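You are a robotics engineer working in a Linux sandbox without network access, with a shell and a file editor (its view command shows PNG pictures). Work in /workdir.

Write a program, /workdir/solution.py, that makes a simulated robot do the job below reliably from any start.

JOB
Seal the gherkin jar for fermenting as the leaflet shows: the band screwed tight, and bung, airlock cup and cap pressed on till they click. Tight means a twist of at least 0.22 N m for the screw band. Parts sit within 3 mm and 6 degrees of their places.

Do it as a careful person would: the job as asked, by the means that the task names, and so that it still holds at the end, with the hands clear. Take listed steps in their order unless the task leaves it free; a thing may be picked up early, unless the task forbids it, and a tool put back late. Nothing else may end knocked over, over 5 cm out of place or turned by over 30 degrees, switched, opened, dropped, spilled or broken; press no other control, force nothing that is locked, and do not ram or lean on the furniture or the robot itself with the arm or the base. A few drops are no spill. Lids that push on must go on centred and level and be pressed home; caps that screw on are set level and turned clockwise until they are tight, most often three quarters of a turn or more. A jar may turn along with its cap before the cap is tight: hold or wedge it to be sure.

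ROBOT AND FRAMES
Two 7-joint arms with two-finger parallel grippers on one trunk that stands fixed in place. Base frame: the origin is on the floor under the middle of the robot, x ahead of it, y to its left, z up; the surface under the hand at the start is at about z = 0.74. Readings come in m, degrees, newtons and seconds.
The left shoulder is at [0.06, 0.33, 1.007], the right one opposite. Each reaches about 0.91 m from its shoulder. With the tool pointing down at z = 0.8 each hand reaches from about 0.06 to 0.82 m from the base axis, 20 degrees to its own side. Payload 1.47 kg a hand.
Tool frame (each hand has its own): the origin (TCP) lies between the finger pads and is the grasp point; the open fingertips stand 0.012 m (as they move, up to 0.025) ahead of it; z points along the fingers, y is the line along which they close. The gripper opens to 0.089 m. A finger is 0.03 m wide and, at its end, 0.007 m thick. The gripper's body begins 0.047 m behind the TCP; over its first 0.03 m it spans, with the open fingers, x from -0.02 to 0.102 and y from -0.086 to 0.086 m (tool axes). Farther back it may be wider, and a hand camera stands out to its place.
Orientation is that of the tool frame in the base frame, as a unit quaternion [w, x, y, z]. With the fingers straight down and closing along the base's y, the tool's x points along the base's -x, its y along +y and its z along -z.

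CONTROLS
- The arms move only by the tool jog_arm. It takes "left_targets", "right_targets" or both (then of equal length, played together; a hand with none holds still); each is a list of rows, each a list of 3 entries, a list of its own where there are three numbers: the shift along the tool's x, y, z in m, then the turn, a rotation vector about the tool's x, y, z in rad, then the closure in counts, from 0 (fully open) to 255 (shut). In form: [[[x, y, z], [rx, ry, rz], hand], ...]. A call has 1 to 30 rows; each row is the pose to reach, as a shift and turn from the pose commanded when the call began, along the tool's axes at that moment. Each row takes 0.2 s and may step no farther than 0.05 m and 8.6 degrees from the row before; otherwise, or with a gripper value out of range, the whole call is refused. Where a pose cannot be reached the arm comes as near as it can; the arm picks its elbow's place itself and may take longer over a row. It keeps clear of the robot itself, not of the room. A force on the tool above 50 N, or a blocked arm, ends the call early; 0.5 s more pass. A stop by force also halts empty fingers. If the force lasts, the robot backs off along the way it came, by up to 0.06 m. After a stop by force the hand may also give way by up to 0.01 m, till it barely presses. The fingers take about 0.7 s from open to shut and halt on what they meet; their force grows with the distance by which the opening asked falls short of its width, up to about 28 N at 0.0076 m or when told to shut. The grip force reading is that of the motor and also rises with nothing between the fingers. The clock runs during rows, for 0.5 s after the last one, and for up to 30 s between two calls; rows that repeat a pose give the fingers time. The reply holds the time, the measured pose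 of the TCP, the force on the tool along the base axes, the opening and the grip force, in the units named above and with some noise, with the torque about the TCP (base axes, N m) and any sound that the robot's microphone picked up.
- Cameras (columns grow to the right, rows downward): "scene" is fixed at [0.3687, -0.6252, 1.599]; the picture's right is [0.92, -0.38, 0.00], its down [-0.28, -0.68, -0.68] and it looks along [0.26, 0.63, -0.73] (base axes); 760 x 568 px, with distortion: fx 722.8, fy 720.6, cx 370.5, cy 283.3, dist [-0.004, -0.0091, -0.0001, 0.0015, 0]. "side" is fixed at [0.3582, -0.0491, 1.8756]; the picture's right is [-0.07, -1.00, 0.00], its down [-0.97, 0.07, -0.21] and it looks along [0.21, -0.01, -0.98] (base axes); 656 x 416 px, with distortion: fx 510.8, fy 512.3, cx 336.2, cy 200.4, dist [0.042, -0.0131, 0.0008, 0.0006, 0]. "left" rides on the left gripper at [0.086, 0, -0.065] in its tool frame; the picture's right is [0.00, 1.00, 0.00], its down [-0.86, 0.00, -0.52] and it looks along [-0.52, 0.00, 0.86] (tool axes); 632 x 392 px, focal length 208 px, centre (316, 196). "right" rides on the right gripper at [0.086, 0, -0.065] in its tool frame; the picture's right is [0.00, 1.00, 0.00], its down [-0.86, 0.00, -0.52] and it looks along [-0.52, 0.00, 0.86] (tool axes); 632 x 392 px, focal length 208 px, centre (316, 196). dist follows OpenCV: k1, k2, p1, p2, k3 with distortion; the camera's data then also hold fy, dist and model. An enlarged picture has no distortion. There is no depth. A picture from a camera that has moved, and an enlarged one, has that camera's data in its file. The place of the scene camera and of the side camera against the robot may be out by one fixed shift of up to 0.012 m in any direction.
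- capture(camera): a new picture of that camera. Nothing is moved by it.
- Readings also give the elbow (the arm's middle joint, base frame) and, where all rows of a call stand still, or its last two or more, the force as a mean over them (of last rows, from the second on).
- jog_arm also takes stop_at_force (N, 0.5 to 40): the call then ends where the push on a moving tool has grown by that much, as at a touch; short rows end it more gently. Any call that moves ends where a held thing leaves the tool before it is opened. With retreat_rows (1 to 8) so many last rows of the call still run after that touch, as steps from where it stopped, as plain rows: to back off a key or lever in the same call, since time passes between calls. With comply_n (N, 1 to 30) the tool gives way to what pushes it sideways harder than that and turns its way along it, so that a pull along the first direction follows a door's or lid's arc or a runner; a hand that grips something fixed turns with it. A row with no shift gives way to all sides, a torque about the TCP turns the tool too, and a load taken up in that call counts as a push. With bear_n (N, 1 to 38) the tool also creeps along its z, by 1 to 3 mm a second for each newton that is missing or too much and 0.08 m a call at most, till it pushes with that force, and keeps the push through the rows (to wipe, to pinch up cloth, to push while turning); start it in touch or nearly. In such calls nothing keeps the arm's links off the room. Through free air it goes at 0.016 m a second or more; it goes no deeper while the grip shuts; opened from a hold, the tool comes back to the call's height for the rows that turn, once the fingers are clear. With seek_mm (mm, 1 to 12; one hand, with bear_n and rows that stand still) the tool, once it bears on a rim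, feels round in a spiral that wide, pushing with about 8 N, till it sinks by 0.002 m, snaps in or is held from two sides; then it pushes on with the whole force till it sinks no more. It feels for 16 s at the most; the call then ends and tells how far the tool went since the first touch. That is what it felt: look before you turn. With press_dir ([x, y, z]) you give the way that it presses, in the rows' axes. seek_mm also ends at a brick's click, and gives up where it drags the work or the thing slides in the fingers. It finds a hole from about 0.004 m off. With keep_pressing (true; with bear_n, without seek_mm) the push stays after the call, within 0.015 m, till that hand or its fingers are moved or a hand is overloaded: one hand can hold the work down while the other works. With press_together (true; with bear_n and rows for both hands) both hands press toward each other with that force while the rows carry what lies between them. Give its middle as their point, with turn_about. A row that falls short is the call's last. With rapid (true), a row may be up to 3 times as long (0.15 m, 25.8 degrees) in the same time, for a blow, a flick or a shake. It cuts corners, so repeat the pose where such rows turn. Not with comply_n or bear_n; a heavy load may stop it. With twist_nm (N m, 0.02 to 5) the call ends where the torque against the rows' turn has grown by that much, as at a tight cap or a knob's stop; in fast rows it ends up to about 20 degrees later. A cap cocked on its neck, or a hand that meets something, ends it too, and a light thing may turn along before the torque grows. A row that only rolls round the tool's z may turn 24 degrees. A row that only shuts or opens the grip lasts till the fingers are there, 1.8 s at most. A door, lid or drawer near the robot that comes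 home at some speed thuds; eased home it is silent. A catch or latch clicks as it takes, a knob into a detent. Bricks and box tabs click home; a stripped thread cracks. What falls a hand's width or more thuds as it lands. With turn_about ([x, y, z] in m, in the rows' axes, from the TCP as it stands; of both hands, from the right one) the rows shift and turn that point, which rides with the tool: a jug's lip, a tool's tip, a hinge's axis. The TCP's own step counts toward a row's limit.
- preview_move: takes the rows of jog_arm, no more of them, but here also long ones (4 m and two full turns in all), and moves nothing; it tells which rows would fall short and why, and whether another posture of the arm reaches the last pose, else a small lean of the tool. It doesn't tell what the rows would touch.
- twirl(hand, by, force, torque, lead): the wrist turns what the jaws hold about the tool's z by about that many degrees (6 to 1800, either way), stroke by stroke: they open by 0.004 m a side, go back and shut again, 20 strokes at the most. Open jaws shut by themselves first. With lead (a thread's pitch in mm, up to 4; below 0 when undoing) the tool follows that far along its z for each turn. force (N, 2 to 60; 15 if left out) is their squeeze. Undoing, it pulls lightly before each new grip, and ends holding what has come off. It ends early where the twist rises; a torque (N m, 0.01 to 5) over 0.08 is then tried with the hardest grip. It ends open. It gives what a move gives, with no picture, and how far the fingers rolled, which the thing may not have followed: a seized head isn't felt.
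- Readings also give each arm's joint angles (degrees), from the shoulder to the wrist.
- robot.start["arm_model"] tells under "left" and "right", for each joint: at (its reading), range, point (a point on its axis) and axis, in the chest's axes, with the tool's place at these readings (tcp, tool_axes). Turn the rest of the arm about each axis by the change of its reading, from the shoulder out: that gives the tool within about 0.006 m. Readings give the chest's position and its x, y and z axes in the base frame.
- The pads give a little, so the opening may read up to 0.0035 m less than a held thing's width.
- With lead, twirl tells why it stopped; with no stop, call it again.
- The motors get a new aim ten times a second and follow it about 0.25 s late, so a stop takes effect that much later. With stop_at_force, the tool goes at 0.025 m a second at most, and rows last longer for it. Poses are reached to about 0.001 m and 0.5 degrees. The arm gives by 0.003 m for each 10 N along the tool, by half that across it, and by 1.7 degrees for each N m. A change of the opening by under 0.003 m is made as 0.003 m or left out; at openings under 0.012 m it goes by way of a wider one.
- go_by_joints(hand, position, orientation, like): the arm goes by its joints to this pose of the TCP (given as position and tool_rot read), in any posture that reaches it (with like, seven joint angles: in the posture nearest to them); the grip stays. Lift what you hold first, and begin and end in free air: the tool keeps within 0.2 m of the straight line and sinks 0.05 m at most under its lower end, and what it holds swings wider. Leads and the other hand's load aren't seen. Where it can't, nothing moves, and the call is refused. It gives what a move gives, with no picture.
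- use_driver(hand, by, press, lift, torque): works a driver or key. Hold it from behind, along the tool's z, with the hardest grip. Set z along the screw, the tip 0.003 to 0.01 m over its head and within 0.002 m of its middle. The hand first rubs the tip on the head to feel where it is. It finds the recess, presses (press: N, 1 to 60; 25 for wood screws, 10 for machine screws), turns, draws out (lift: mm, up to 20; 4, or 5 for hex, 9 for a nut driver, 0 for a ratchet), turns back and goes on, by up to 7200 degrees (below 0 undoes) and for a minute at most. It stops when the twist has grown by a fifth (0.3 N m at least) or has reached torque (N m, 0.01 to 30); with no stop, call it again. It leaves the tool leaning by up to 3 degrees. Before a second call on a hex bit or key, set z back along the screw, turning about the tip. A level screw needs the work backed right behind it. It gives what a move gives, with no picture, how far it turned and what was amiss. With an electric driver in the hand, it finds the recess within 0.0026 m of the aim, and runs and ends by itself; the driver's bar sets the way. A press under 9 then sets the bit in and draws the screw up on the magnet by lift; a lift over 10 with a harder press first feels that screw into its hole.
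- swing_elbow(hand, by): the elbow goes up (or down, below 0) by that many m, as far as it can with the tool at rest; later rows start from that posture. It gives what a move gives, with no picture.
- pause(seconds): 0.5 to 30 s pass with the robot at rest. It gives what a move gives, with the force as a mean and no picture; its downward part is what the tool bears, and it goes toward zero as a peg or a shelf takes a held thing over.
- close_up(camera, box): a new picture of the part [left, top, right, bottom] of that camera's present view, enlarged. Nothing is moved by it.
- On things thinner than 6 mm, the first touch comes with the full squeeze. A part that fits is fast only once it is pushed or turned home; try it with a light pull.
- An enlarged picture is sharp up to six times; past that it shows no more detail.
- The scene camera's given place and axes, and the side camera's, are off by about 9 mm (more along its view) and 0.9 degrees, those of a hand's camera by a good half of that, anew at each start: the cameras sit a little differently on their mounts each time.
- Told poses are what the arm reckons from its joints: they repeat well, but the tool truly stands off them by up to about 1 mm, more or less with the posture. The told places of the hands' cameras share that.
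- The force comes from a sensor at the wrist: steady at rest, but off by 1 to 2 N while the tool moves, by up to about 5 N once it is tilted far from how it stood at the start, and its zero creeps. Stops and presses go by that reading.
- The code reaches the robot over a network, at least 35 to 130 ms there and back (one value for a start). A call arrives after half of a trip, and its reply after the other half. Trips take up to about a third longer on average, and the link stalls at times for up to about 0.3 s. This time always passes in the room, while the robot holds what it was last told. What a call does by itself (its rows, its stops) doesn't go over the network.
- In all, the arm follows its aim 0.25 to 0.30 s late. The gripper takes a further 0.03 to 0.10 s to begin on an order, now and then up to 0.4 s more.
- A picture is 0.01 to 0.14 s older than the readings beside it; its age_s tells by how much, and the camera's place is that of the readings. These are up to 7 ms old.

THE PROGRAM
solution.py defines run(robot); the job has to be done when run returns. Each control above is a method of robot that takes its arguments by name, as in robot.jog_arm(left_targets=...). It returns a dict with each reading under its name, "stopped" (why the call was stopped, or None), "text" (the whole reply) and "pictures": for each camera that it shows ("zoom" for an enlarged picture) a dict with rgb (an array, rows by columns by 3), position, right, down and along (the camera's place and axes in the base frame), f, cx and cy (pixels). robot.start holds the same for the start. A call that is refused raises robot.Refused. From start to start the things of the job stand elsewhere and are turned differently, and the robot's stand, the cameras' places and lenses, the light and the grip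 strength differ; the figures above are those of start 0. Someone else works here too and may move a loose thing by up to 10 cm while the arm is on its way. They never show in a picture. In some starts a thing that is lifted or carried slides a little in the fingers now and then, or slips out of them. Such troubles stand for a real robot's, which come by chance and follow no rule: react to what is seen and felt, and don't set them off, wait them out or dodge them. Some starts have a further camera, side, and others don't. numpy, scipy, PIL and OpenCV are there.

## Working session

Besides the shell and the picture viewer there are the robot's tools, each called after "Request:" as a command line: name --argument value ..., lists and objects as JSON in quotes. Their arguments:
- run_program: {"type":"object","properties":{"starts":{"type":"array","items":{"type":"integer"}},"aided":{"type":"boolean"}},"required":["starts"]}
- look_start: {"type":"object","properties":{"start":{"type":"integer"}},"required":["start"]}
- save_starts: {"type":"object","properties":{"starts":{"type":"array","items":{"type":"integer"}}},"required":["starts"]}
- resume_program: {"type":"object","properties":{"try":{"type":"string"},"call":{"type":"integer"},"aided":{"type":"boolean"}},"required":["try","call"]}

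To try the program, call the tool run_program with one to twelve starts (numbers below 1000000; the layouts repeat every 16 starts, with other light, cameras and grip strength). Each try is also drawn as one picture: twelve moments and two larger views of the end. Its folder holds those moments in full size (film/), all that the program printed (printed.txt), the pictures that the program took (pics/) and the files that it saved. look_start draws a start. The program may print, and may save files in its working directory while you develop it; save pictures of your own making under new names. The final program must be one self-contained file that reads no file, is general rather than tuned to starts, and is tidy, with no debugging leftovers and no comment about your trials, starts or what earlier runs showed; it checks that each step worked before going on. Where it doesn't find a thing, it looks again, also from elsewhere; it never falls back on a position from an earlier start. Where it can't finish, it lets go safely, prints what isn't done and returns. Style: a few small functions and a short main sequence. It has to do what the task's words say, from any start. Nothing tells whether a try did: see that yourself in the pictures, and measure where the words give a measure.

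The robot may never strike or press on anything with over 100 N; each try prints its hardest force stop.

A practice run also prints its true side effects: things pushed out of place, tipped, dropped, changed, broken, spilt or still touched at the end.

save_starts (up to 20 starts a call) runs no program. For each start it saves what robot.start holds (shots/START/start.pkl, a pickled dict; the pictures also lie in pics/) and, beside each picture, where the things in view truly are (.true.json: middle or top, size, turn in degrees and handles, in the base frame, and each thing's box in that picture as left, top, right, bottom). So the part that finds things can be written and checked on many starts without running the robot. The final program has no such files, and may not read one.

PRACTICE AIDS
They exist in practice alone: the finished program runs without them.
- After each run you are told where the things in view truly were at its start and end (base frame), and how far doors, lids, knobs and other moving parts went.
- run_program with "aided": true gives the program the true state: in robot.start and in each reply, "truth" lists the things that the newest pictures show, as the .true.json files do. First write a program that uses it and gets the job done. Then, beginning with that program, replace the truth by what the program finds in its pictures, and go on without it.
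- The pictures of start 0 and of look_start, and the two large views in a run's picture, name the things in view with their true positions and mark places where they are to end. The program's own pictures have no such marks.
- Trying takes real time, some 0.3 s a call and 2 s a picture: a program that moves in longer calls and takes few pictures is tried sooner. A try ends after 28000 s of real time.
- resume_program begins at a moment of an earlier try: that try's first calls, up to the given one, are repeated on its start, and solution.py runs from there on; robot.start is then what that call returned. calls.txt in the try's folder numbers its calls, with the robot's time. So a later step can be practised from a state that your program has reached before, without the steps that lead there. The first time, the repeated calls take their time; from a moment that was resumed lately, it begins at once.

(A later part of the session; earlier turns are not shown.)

```bash
cd /workdir; cat src/a_base.py src/b_vision.py src/c_arm.py
```

```text
"""Seal the gherkin jar: weight, seal, lid, band, bung, airlock cup, bell and cap, in that order.

Lengths are in metres unless a table says mm. A pose is a 4 x 4 matrix. Every part is round: its
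frame has the origin in the middle of its underside and z along its axis, upward once fitted.
"""
import re
from collections import Counter, namedtuple
from contextlib import suppress
from copy import copy
from dataclasses import dataclass, replace
from functools import cached_property, lru_cache
from itertools import combinations, islice, permutations, product

import cv2
import numpy as np
from scipy import ndimage
from scipy.spatial import cKDTree
from scipy.spatial.transform import Rotation

MM = 0.001
DEG = np.pi / 180
X, Y, Z = np.eye(3)
TABLE, BOARD = 0.740, 0.754  # heights of their tops
HOVER = 0.045

# Half cross-sections: (radius, height) in mm, counter-clockwise round the material.
PROFILES = {
    "jar": [(0, 0), (46, 0), (49, 4), (49, 95), (42.1, 115), (26.15, 125), (26.15, 150), (22, 150), (22, 124), (0, 124)],
    "weight": [(0, 0), (17.8, 0), (19.45, 1.9), (19.45, 9.55), (18.45, 11), (7, 11), (7, 22), (6, 23), (0, 23)],
    "seal": [(17.95, 0), (20.3, 0), (21.4, 1), (21.4, 7), (26, 7), (26, 10), (18.65, 10), (17.95, 9.15)],
    "lid": [(12, 0), (16.8, 0), (16.8, 6), (26, 6), (26, 9), (12, 9), (12, 20), (8.65, 20), (7.4, 18.8), (7.4, 6), (12, 6)],
    "band": [(27.5, 0), (29.8, 0), (29.8, 18), (19.4, 18), (19.4, 15.9), (27.5, 15.9)],
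    "bung": [(4.3, 0), (6.4, 0), (7.1, 1), (7.1, 10), (11.5, 10), (11.5, 20), (5.85, 20), (4.3, 18.55)],
    "cup": [(0, 0), (4, 0), (4, 16), (7, 16), (7, 28), (16.9, 28), (16.9, 82), (14.3, 82), (14.3, 31), (0, 31)],
    "fill line": [(16.9, 52), (17.25, 52), (17.25, 53.1), (16.9, 53.1)],
    "bell": [(9.4, 0), (11, 0), (11, 44.75), (10, 46), (0, 46), (0, 43), (8.4, 43), (8.4, 1)],
    "cap": [(17.5, 0), (20.15, 0), (20.15, 12.75), (19.2, 14), (0, 14), (0, 11), (17.5, 11)],
}

# Where the pads can take a part, first from above, then from below: its width there, the lowest and the highest
# place, and how far off its axis, in mm.
GRIPS = {
    "jar": [(57, 125, 150, 0)],
    "weight": [(14, 15, 22, 0), (38.9, 1, 10, 0)],
    "seal": [(9.5, 6, 10, 21.2), (5, 0, 6, 19)],
    "lid": [(24, 9, 20, 0), (52, 5.5, 9.5, 0)],
    "band": [(59.6, 4, 18, 0), (59.6, 0, 14, 0)],
    "bung": [(23, 10, 20, 0), (14.2, 0, 10, 0)],
    "cup": [(33.7, 30, 80, 0), (33.7, 29, 70, 0), (14, 16, 28, 0)],
    "bell": [(22, 10, 36, 0), (22, 0, 30, 0)],
    "cap": [(40.3, 0, 13, 0), (40.3, 0, 13, 0)],
}

# seat: height over the jar's foot once fitted. squeeze: how much less than its width the jaws are asked to
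# open. drop: how far over its seat it is let go. proud: how far over its seat it may stand before it is
# pressed or screwed home. All in mm. lean: the most that the tool may lean while fitting it, in degrees.
Kind = namedtuple("Kind", "seat squeeze drop proud lean")
KINDS = {
    "jar": Kind(0, 20, 0, 0, 90),
    "weight": Kind(124, 9, 0, 14, 10),
    "seal": Kind(143, 6, 4.5, 10, 40),
    "lid": Kind(147, 9, 0, 4, 30),
    "band": Kind(140, 9, 0, 10, 30),
    "bung": Kind(157, 7, 0, 9, 30),
    "cup": Kind(161, 9, 0, 10, 100),
    "bell": Kind(192, 9, 26, 4, 20),
    "cap": Kind(232, 9, 0, 8, 30),
}
PARTS = list(KINDS)[1:]
CLEAR = ("jar", "cup")


# ---------------------------------------------------------------- geometry

def norm(v):
    return np.linalg.norm(v, axis=-1)


def unit(v):
    return np.asarray(v) / (norm(v)[..., None] + 1e-12)


def angle(a, b):
    return np.arccos(np.clip(a @ b, -1, 1))


def shift(v):
    pose = np.eye(4)
    pose[:3, 3] = v
    return pose


def turn(vector, about=(0, 0, 0)):
    pose = np.eye(4)
    pose[:3, :3] = cv2.Rodrigues(np.asarray(vector, float))[0]
    pose[:3, 3] = about - pose[:3, :3] @ about
    return pose


def turn_vector(pose):
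    return Rotation.from_matrix(pose[:3, :3]).as_rotvec()


def swing(a, b):
    """The shortest turn that takes direction a to direction b."""
    across = np.cross(a, b)
    return angle(a, b) * (unit(across) if norm(across) > 1e-9 else X)


def inverse(pose):
    return np.linalg.inv(pose)


def apply(pose, points):
    return np.asarray(points) @ pose[:3, :3].T + pose[:3, 3]


def raised(pose, height):
    return shift(Z * height) @ pose


def backed(hand, distance=HOVER):
    """The hand drawn back as straight up as its fingers can slide off a part."""
    return shift(distance * unit(Z - hand[2, 1] * hand[:3, 1])) @ hand


def origin(pose):
    return pose[..., :3, 3]


def axis(pose):
    return pose[..., :3, 2]


def tilt(pose):
    """Degrees between a pose's axis and straight up."""
    return angle(axis(pose), Z) / DEG


def lattice(xs, ys, zs):
    return np.stack(np.meshgrid(xs, ys, zs, indexing="ij"), -1).reshape(-1, 3)


def span(reach, step):
    return np.arange(-round(reach / step), round(reach / step) + 1) * step


# ---------------------------------------------------------------- shapes

def size(name):
    """Radius and height of a part."""
    return np.max(PROFILES[name], 0) * MM


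def extent(name):
    """Radius of the ball that holds a part."""
    return np.hypot(*size(name) * [1, 0.5])


def middle(name, pose):
    return apply(pose, Z * size(name)[1] / 2)


def mouth(name, pose):
    return apply(pose, Z * size(name)[1])


def bounds(name, pose):
    """Low and high corner of the box that holds a part."""
    radius, height = size(name)
    half = abs(axis(pose)) * height / 2 + np.sqrt(np.maximum(1 - axis(pose) ** 2, 0)) * radius
    return np.array([middle(name, pose) - half, middle(name, pose) + half])


def fingertip(gap):
    """How far the fingertips stand ahead of the TCP at this opening."""
    return np.interp(gap / MM, [0, 8, 17, 37, 47, 58, 72, 81, 89], [24.8, 25.2, 25.4, 24.5, 23.4, 21.6, 18.3, 15.4, 12]) * MM


def hand_boxes(gap):
    """The hand as boxes (low and high corner) in the tool frame: fingers, ribs, knuckles, links, body, camera."""
    g, t = gap / 2 / MM, fingertip(gap) / MM
    side = np.array([[(-15.5, g, t - 39), (15.5, g + 7.2, t)], [(-8, g + 7, t - 40), (8, g + 14, t - 11)],
                     [(-14, g + 3, t - 58), (14, g + 24, t - 39)], [(-14, g + 3, -85), (14, 47 + 0.9 * g, t - 56)]])
    mirrored = np.sort(side * [1, -1, 1], 1)
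    rest = [[(-24, -50, -85), (26, 50, -46)], [(-40, -52, -165), (40, 52, -85)],
            [(-60, -19, -128), (-30, 19, -84)], [(70, -14, -102), (108, 14, -62)], [(40, -6, -140), (80, 6, -95)]]
    return np.concatenate([np.stack([side, mirrored], 1).reshape(-1, 2, 3), rest]) * MM


@lru_cache(None)
def hand_points(gap, coarse=1):
    """Points all over the hand (tool frame), and the room that each has to keep."""
    points, room = [], []
    for number, (low, high) in enumerate(hand_boxes(gap)):
        spacing, margin = (4 * MM, 0) if number < 4 else (11 * MM, 6 * MM)
        grid = lattice(*[np.linspace(a, b, int((b - a) / spacing / coarse) + 2) for a, b in zip(low, high)])
        points.extend(grid[((grid == low) | (grid == high)).any(1)])
        room.extend([margin] * (len(points) - len(room)))
    return np.array(points), np.array(room)


@lru_cache(None)
def distance_map(name):
    """Signed distances to a part over its half cross-section, in cells of a quarter mm from 20 mm under it."""
    cells = np.zeros((760, 280), np.uint8)
    cv2.fillPoly(cells, [np.rint(np.add(PROFILES[name], [0, 20]) * 4).astype(np.int32)], 1)
    return (ndimage.distance_transform_edt(1 - cells) - ndimage.distance_transform_edt(cells)) * MM / 4


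def part_distance(name, points):
    """How far points (part frame) are outside a part."""
    rows, columns = points[..., 2] * 4 / MM + 80.5, np.hypot(points[..., 0], points[..., 1]) * 4 / MM + 0.5
    row, column = np.clip(rows, 0, 759), np.minimum(columns, 279)
    return distance_map(name)[row.astype(int), column.astype(int)] + np.hypot(rows - row, columns - column) * MM / 4


def box_distance(points, low, high):
    beyond = np.maximum(np.subtract(low, points), points - high)
    return norm(np.maximum(beyond, 0)) + np.minimum(beyond.max(-1), 0)


# ---------------------------------------------------------------- fitting outlines to pictures

CAMERA_MOUNT = shift([0.086, 0, -0.065]) @ turn(-31.12 * DEG * Y) @ turn(90 * DEG * Z)
FOCAL, FRAME = 207.7, np.array([632, 392])
DIRECTIONS = 12
SHIFTS, UPRIGHT = np.eye(6)[:3], np.eye(6)[[0, 1, 5]]


class View:
    """What a hand's camera sees from a pose of that hand. `load` lists boxes around what the hand holds."""

    def __init__(self, hand, mount, gap, load=()):
        self.hand, self.pose, self.gap, self.load = hand, hand @ mount, gap, load
        self.rgb, self.f, self.centre = None, FOCAL, FRAME / 2

    def from_hand(self):
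        """The same view of what the hand holds, with the tool frame in place of the base frame."""
        view = copy(self)
        view.hand, view.pose, view.load = np.eye(4), inverse(self.hand) @ self.pose, ()
        return view

    def project(self, points):
        v = (points - origin(self.pose)) @ self.pose[:3, :3]
        return v[..., :2] / np.maximum(v[..., 2:], 0.005) * self.f + self.centre

    def scale(self, point):
        """Pixels per metre at that point."""
        return self.f / max((point - origin(self.pose)) @ axis(self.pose), 0.02)

    def shows(self, points):
        """Which points lie in the picture and not behind the hand."""
        uv = self.project(points)
        seen = np.all((uv > 2) & (uv < FRAME - 3), -1)
        eye, local = apply(inverse(self.hand), origin(self.pose)), apply(inverse(self.hand), points)
        for low, high in (*hand_boxes(self.gap)[:10], *self.load):
            a, b = (low - eye) / (local - eye + 1e-12), (high - eye) / (local - eye + 1e-12)
            enter, leave = np.minimum(a, b).max(-1), np.maximum(a, b).min(-1)
            seen &= (enter > leave) | (enter > 1) | (leave < 0)
        return seen

    @cached_property
    def edges(self):
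        """Edge points to a fraction of a pixel, their normals' angles and their strengths (0 to 1)."""
        gx, gy = (ndimage.gaussian_filter(self.rgb, (1.1, 1.1, 0), order) for order in ((0, 1, 0), (1, 0, 0)))
        a, b = (gx * gx - gy * gy).sum(2), 2 * (gx * gy).sum(2)
        power = np.sqrt(np.hypot(a, b))
        floor = max(1.5, 2.5 * np.percentile(power, 35))
        v, u = np.nonzero(power > floor)
        normal, here = np.arctan2(b[v, u], a[v, u]) / 2, power[v, u]
        du, dv = np.cos(normal), np.sin(normal)
        before, after = (ndimage.map_coordinates(power, [v + k * dv, u + k * du], order=1) for k in (-1, 1))
        ridge = (here > before) & (here > after)
        step = 0.5 * (before - after) / np.minimum(before - 2 * here + after, -1e-6)
        return np.c_[u + step * du, v + step * dv][ridge], normal[ridge], np.minimum(here[ridge] / (2.5 * floor), 1)

    @cached_property
    def edge_tree(self):
        uv, normal, strength = self.edges
        return cKDTree(edge_keys(uv, normal, strength))

    def edge_maps(self, blur):
        """For each direction, a map that is near 1 within about `blur` pixels of such an edge."""
        uv, normal, strength = self.edges
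        u, v = np.clip(np.rint(uv), 0, FRAME - 1).astype(int).T
        maps = np.zeros((DIRECTIONS, *FRAME[::-1]), np.float32)
        for k, (least, worth) in product(range(DIRECTIONS), ((0.55, 0.6), (0.99, 1))):
            chosen = (np.cos(2 * (normal - k * np.pi / DIRECTIONS)) > 0.82) & (strength > least)
            empty = np.ones(FRAME[::-1], np.uint8)
            empty[v[chosen], u[chosen]] = 0
            distance = cv2.distanceTransform(empty, cv2.DIST_L2, 3)
            maps[k] = np.maximum(maps[k], worth / (1 + (np.minimum(distance, 99) / blur) ** 2))
        return maps


def edge_keys(uv, normal, strength):
    return np.c_[uv, 4 * np.cos(2 * normal), 4 * np.sin(2 * normal), 3 * (1 - strength)]


def outline(name, eye, spacing):
    """Points and tangents of the rims and contours of a part that face the eye (part frame)."""
    corners = np.array(PROFILES[name]) * MM
    sides = np.roll(corners, -1, 0) - corners
    normals = unit(sides)[:, ::-1] * [1, -1]
    far, bearing = np.hypot(*eye[:2]), np.arctan2(eye[1], eye[0])
    points, tangents = [], []
    for (r, z), side, normal, previous in zip(corners, sides, normals, np.roll(normals, 1, 0)):
        a = np.linspace(0, 2 * np.pi, int(2 * np.pi * r / spacing), endpoint=False)
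        sight = np.c_[far * np.cos(a - bearing) - r, np.full(len(a), eye[2] - z)]
        front, back = sight @ normal > 0, sight @ previous > 0
        a = a[front != back if normal @ previous > 0.74 or name == "fill line" else front | back]
        points.append(np.c_[r * np.cos(a), r * np.sin(a), np.full(len(a), z)])
        tangents.append(np.c_[-np.sin(a), np.cos(a), 0 * a])
        grazing = (normal[0] * r - normal[1] * (eye[2] - z)) / (normal[0] * far + 1e-12)
        if abs(grazing) < 1 and normal[0] > 0:
            count = int(norm(side) * np.sqrt(1 - grazing ** 2) * far / norm(eye - Z * z) / spacing)
            steps = (np.arange(count)[:, None] + 0.5) / max(count, 1)
            for a in bearing + np.arccos(grazing) * np.array([-1, 1]):
                plane = np.array([[np.cos(a), np.sin(a), 0], Z])
                points.append(((r, z) + steps * side) @ plane)
                tangents.append(np.tile(unit(side) @ plane, (count, 1)))
    return np.concatenate(points), np.concatenate(tangents)


def part_model(names, coarse=1):
    """A function that gives the edges that a view shows of these parts, fitted together, for a pose of the first."""
    places = {name: Z * (KINDS[name].seat - KINDS[names[0]].seat) * MM for name in names}
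    if "cup" in places:
        places["fill line"] = places["cup"]

    def model(view, pose):
        eye, edges = apply(inverse(pose), origin(view.pose)), []
        for name, place in places.items():
            points, tangents = outline(name, eye - place, coarse * np.hypot(*size(name)) / (7 if name == "fill line" else 16))
            points += place
            rays = points + unit(eye - points) * np.geomspace(0.8 * MM, 2 * extent(name), 60)[:, None, None]
            seen = view.shows(apply(pose, points))
            for other in {name, *places.keys() - CLEAR}:
                seen &= part_distance(other, rays - places[other]).min(0) > -0.3 * MM
            edges.append(np.array([apply(pose, points[seen]), tangents[seen] @ pose[:3, :3].T]))
        return np.concatenate(edges, 1)
    return model


def drawn(view, points, tangents):
    """Where edge points fall in a view, and the angles of their normals there."""
    uv = view.project(points)
    along = view.project(points + 1e-5 * tangents) - uv
    return uv, np.arctan2(along[:, 0], -along[:, 1])


def match(view, points, tangents):
    """For each point the normal, the offset along it to the nearest like edge, and how unlike that is."""
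    uv, normal = drawn(view, points, tangents)
< truncated 67 characters >np.ones(len(uv))))
    normal = np.c_[np.cos(normal), np.sin(normal)]
    offset = ((view.edges[0][nearest] - uv) * normal).sum(1)
    return normal, offset, np.sqrt(np.maximum(distance ** 2 - offset ** 2, 0))


@dataclass
class Fit:
    pose: np.ndarray
    score: float  # edge points found, less a share of those looked for
    share: float  # of the edge points looked for, the share found


def refine(model, views, pose, free=np.eye(6), widths=(3, 2, 1.5, 1, 1, 0.7, 0.7)):
    """Pull a model onto the views' edges. `free` spans the allowed shifts and turns (base axes)."""
    for width in widths:
        normal_matrix, pull, found, count = np.diag([1e6] * 3 + [1e3] * 3), np.zeros(6), 0, 0
        for view in views:
            points, tangents = model(view, pose)
            grain = max(1, 0.4 * MM * view.scale(origin(pose)))
            normal, offset, unlike = (value / grain for value in match(view, points, tangents))
            uv = view.project(points)
            slope = np.stack([((view.project(points + 1e-5 * e) - uv) * normal).sum(1) for e in (X, Y, Z)], 1) / 1e-5
            slope = np.c_[slope, np.cross(points - origin(pose), slope)]
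            like = 1 / (1 + (unlike / (1.5 + width)) ** 4)
            weight = like / (1 + (offset / width) ** 2) ** 1.5
            normal_matrix += slope.T * weight @ slope
            pull += slope.T @ (weight * offset)
            found, count = found + (like / (1 + (offset / 1.3) ** 4)).sum(), count + len(points)
        step = free.T @ np.linalg.solve(free @ normal_matrix @ free.T, free @ pull)
        pose = shift(step[:3]) @ turn(step[3:], origin(pose)) @ pose
    return Fit(pose, found - 0.4 * count, found / max(count, 20))


def scan(model, views, poses, shifts, blur, keep):
    """Try each pose at each shift against the views' edges; the `keep` best poses, shifted."""
    scores = np.zeros((len(poses), len(shifts)))
    for view in views:
        edge_maps = view.edge_maps(max(blur * view.scale(origin(poses[0])), 1.5)).ravel()
        moves = (shifts @ view.pose[:3, :3]).T.astype(np.float32)
        for pose, score in zip(poses, scores):
            points, tangents = model(view, pose)
            x, y, depth = apply(inverse(view.pose), points).T.astype(np.float32)[:, None].copy() + moves[..., None]
            u, v = (np.clip(k / depth * view.f + float(c + 0.5), 0, float(n - 1)).astype(np.int32)
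                    for k, c, n in zip((x, y), view.centre, FRAME))
            layer = np.rint(drawn(view, points, tangents)[1] / np.pi * DIRECTIONS).astype(np.int32) % DIRECTIONS
            score += edge_maps[(layer * int(FRAME[1]) + v) * int(FRAME[0]) + u].sum(1) - 0.4 * len(points)
    return [shift(shifts[scores[k].argmax()]) @ poses[k] for k in np.argsort(-scores.max(1))[:keep]]


def sheet_model(length, width):
    """The model of a rectangle that lies about the origin in the x-y plane."""
    corners = np.array([[1, 1, 0], [-1, 1, 0], [-1, -1, 0], [1, -1, 0]]) * [length / 2, width / 2, 0]
    sides = np.roll(corners, -1, 0) - corners
    points = (corners + sides * np.linspace(0.02, 0.98, 20)[:, None, None]).reshape(-1, 3)
    tangents = np.tile(unit(sides), (20, 1))

    def model(view, pose):
        seen = view.shows(apply(pose, points))
        return apply(pose, points[seen]), tangents[seen] @ pose[:3, :3].T
    return model


def fit_part(names, views, poses, shifts, keep=3, free=np.eye(6), blur=MM):
    starts = scan(part_model(names, 2), views, poses, shifts, blur, keep)
    return max((refine(part_model(names), views, pose, free) for pose in starts), key=lambda fit: fit.score)


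def fit_near(names, views, pose, level=False):
    """Fit parts whose pose is known to a few mm; with `level`, their axis is known too."""
    step = 1.5 * MM / extent(names[0])
    tips = span(0 if level else 2 * step, step)
    poses = [turn(pose[:3, :3] @ tip, middle(names[0], pose)) @ pose for tip in lattice(tips, tips, [0])]
    shifts = lattice(span(0.006, MM), span(0.006, MM), span(0.009, MM))
    return fit_part(names, views, poses, shifts, free=SHIFTS if level else np.eye(6), blur=0.7 * MM)


def right_way_round(name, views, fit):
    """This fit of a loose part, or the one end over end if that is clearly better."""
    def merit(fit):
        # The bell's two ends have the same outline, so a visible end counts as open only on good evidence.
        underside_shows = max(unit(middle(name, fit.pose) - origin(view.pose)) @ axis(fit.pose) for view in views) > 0.4
        return max(fit.score, 0) / (1.45 if name == "bell" and underside_shows else 1)

    if name == "jar":
        return fit
    other = fit_near([name], views, turn(np.pi * fit.pose[:3, 0], middle(name, fit.pose)) @ fit.pose)
    return other if merit(other) > 1.13 * merit(fit) else fit


# ---------------------------------------------------------------- moving an arm

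DOWN = turn(np.pi * X)
ARM_LENGTH = 0.638  # the most that is asked from shoulder to wrist
ELBOW_UP = [0, -25, 0, 125, 0, 80, 0]
FOREARM = [(-0.06, 0), (0, 0), (0.06, 0), (0.12, 0), *product((0, 0.06), (-0.06, 0.06))]  # back from the wrist, and aside
FOREARM_RADII = [0.055] + [0.07] * 4 + [0.06] * 4

# Edges of a finger that its hand's camera sees: both ends in mm (y from the pad, z from the tip), points.
FINGER_EDGES = [((-11, 0.2, -1.3), (9, 0.2, -1.24), 10), ((-14.9, 0.2, -33), (-14.88, 0.2, -6), 14),
                ((15.9, 7.1, -11), (15.9, 7.1, -5), 4), ((14.2, 3, -0.67), (14.2, 6, -0.67), 4),
                ((8, 14.03, -28), (8, 13.85, -15), 6)]


class Trouble(Exception):
    """A step went wrong; the message says how."""


class Arm:
    def __init__(self, robot, side):
        self.robot, self.side = robot, side
        self.sign = 1 if side == "left" else -1
        self.shoulder = np.array([0.06, 0.33 * self.sign, 1.007])
        self.rest = shift([0.35, 0.43 * self.sign, 1.08]) @ DOWN
        self.mount, self.closure, self.clicks, self.load = CAMERA_MOUNT, 0, 0, ()
        self.update()

    def call(self, control, **arguments):
        try:
            return getattr(self.robot, control)(**arguments)
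        except self.robot.Refused as refusal:
            raise Trouble(f"{control} was refused ({refusal})") from None

    def read(self, reply):
        keys = "position", "tool_rot", "ft_torque", "finger_gap", "gripper_force", "joint angles"
        position, rotation, self.torque, self.gap, self.squeeze, self.joints = (
            np.array(reply[f"{self.side}_{key}"]) for key in keys)
        self.pose = shift(position) @ turn(Rotation.from_quat(np.roll(rotation, -1)).as_rotvec())
        self.text, self.stopped = reply["text"], reply["stopped"]
        self.clicks += len(re.findall("heard.*(snap|click)", self.text))

    def update(self):
        self.read(self.call("pause", seconds=0.5))

    def rows(self, poses):
        """Poses as rows for this hand, reckoned from where it now stands."""
        steps = [inverse(self.pose) @ pose for pose in poses]
        return {f"{self.side}_targets": [[origin(step).tolist(), turn_vector(step).tolist(), self.closure] for step in steps]}

    def jog(self, poses, **options):
        self.read(self.call("jog_arm", **self.rows(poses), **options))
        if "out of reach" in self.text:
            raise Trouble(f"the {self.side} arm fell short")

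    def bearing(self, point):
        return np.arctan2(point[1] - self.shoulder[1], point[0] - self.shoulder[0])

    def facing(self, point):
        """The frame at that point with x away from the shoulder and z up."""
        return shift(point) @ turn(self.bearing(point) * Z)

    def lean_and_twist(self, pose):
        """The tool's lean from straight down, and its twist from where the last joint reads zero."""
        lean, bearing = swing(-Z, axis(pose)), self.bearing(origin(pose))
        ahead = turn(-lean)[:3, :3] @ pose[:3, 0]
        return lean, (np.arctan2(ahead[1], ahead[0]) - bearing + np.pi) % (2 * np.pi) - np.pi, bearing

    def wrist(self, pose):
        flange = origin(pose) - 0.247 * axis(pose)
        return flange - 0.076 * unit(np.cross(axis(pose), np.cross(flange - self.shoulder, axis(pose))))

    def forearm(self, pose):
        """Middles of balls that cover the flange, the forearm and the housing on either side of the wrist."""
        wrist = self.wrist(pose)
        back = unit(self.shoulder - wrist)
        aside = unit(np.cross(back, axis(pose)))
        return np.r_[[origin(pose) - 0.2 * axis(pose)], wrist + np.array(FOREARM) @ [back, aside]]

    def spans(self, pose):
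        return norm(self.wrist(pose) - self.shoulder) < ARM_LENGTH

    def leaned(self, pose):
        """The pose, with the tool leaning outward as much as the arm needs to get there."""
        across = np.cross(unit((origin(pose) - self.shoulder) * [1, 1, 0]), Z)
        poses = [turn(lean * DEG * across, origin(pose)) @ pose for lean in range(0, 61, 3)]
        return next(filter(self.spans, poses), poses[-1])

    def path(self, start, end, step=0.04):
        """Poses from one to the other, turning the way round that the wrist allows."""
        ends = []
        for pose in (start, end):
            lean, twist, bearing = self.lean_and_twist(pose)
            ends.append(np.r_[origin(pose), lean, twist + bearing])
        change = ends[1] - ends[0]
        count = int(max(norm(change[:3]) / step, (norm(change[3:6]) + abs(change[6])) / 0.145)) + 1
        return [shift(v[:3]) @ turn(v[3:6]) @ turn(v[6] * Z) @ DOWN for v in np.linspace(*ends, count + 1)[1:]]

    def route(self, stops, step=0.04):
        return [pose for start, end in zip(stops, stops[1:]) for pose in self.path(start, end, step)]

    def can_move(self, *targets):
        poses = self.route([self.pose, *targets])
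        stops = [k for k, pose in enumerate(poses) if any(np.allclose(pose, target, atol=1e-5) for target in targets)]
        chosen = np.union1d(stops, np.linspace(0, len(poses) - 1, 30 - len(stops)).astype(int))
        return "every row is in reach" in self.call("preview_move", **self.rows([poses[k] for k in chosen]))["text"]

    def move(self, *targets, step=0.04):
        """Go through free air by way of these poses."""
        poses = self.route([self.pose, *targets], step)
        for first in range(0, len(poses), 30):
            self.jog(poses[first:first + 30])
            if self.stopped:
                raise Trouble(f"the {self.side} arm was {self.stopped}")

    def settle(self, target):
        """Go to a pose and take out what error is left."""
        for _ in range(4):
            self.move(target, step=0.02)
            if norm(origin(self.pose) - origin(target)) < 0.25 * MM:
                return

    def touch(self, target, force=3, step=3 * MM):
        """Creep toward a pose; tells whether something was met on the way."""
        self.jog(self.path(self.pose, target, max(step, norm(origin(target) - origin(self.pose)) / 29)), stop_at_force=force)
        if self.load and not self.is_holding():
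            raise Trouble(f"the {self.side} hand lost what it held")
        return self.stopped is not None

    def press(self, force, rows=10, **options):
        """Push down, then ease off. The arm gives way outward under a load, so the push leans inward."""
        down = (unit(-Z - 0.13 * self.facing(origin(self.pose))[:3, 0]) @ self.pose[:3, :3]).tolist()
        self.jog([self.pose] * rows, bear_n=force, press_dir=down, **options)
        if not self.stopped:
            self.jog([self.pose] * 6, bear_n=1, press_dir=down)

    def grip(self, gap):
        self.closure = int(np.clip(round((89.8 - gap / MM) / 0.355), 0, 255))
        self.jog([self.pose] * 2)

    def is_holding(self):
        return self.squeeze > 2.5 and self.gap > 0.6 * MM

    def is_twisted(self):
        """Whether the wrist is bent back or turned over, from where the arm runs into its joints' limits."""
        return self.joints[5] < 10 or abs(self.joints[4]) > 125

    def home(self):
        """Go by the joints to the rest pose with the elbow up; if that is refused, lean the tool and ask again."""
        orientation = np.roll(Rotation.from_matrix(self.rest[:3, :3]).as_quat(), 1)
        for lean in (20, 40, 60, 0):
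            with suppress(Trouble):
                return self.read(self.call("go_by_joints", hand=self.side, position=origin(self.rest).tolist(),
                                           orientation=orientation.tolist(), like=ELBOW_UP))
            with suppress(Trouble):
                self.move(self.rest @ turn(lean * DEG * Y))

    def view(self, hand):
        return View(hand, self.mount, float(self.gap), self.load)

    def picture(self, box=None):
        if box is None:
            picture = self.call("capture", camera=self.side)["pictures"][self.side]
        else:
            picture = self.call("close_up", camera=self.side, box=[float(edge) for edge in box])["pictures"]["zoom"]
        camera = Rotation.from_matrix(np.c_[picture["right"], picture["down"], picture["along"]])
        view = self.view(shift(origin(self.pose)) @ turn(camera.as_rotvec()) @ turn(-turn_vector(CAMERA_MOUNT)))
        view.rgb, view.f, view.centre = picture["rgb"].astype(np.float32), picture["f"], np.r_[picture["cx"], picture["cy"]] - 0.5
        return view

    def look(self, point, radius):
        """An enlarged view of the ball of that radius about the point."""
        x, y, depth = apply(inverse(self.pose @ self.mount), point)
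        half = FRAME / 2 * np.clip(2 * FOCAL * radius * norm([x, y, depth]) / depth ** 2 / FRAME[1], 1 / 5, 1)
        centre = np.clip(FRAME / 2 + FOCAL * np.array([x, y]) / depth, half, FRAME - half)
        return self.picture([*(centre - half), *(centre + half)])

    def calibrate(self):
        """Find how the hand's camera sits on its mount, from its view of the fingers against the table."""
        for place in ([0.37, 0.3, 1.05], [0.35, 0.4, 1.0], [0.4, 0.2, 1.05]):
            self.move(shift(np.multiply(place, [1, self.sign, 1])) @ DOWN @ turn(48 * DEG * Y))
            views = []
            for gap in (17, 37, 58, 90):
                self.grip(gap * MM)
                views.append(self.picture([180, 190, 452, 359]).from_hand())
            start, = scan(finger_model, views, [np.eye(4)], lattice(*[span(17 * MM, MM)] * 3), MM, 1)
            fit = refine(finger_model, views, start, widths=(6, 6, 4, 4, 3, 2, 1.5, 1, 1, 1))
            if fit.share > 0.75:
                self.mount = inverse(fit.pose) @ self.mount
                return
        raise Trouble(f"the {self.side} camera doesn't show the fingers")


def finger_model(view, pose):
    points, tangents = [], []
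    for (first, last, count), mirror in product(FINGER_EDGES, ([1, 1, 1], [1, -1, 1])):
        points.extend((np.linspace(first, last, count) * MM + [0, view.gap / 2, fingertip(view.gap)]) * mirror)
        tangents.extend([unit(np.subtract(last, first)) * mirror] * count)
    return apply(pose, points), tangents @ pose[:3, :3].T
```

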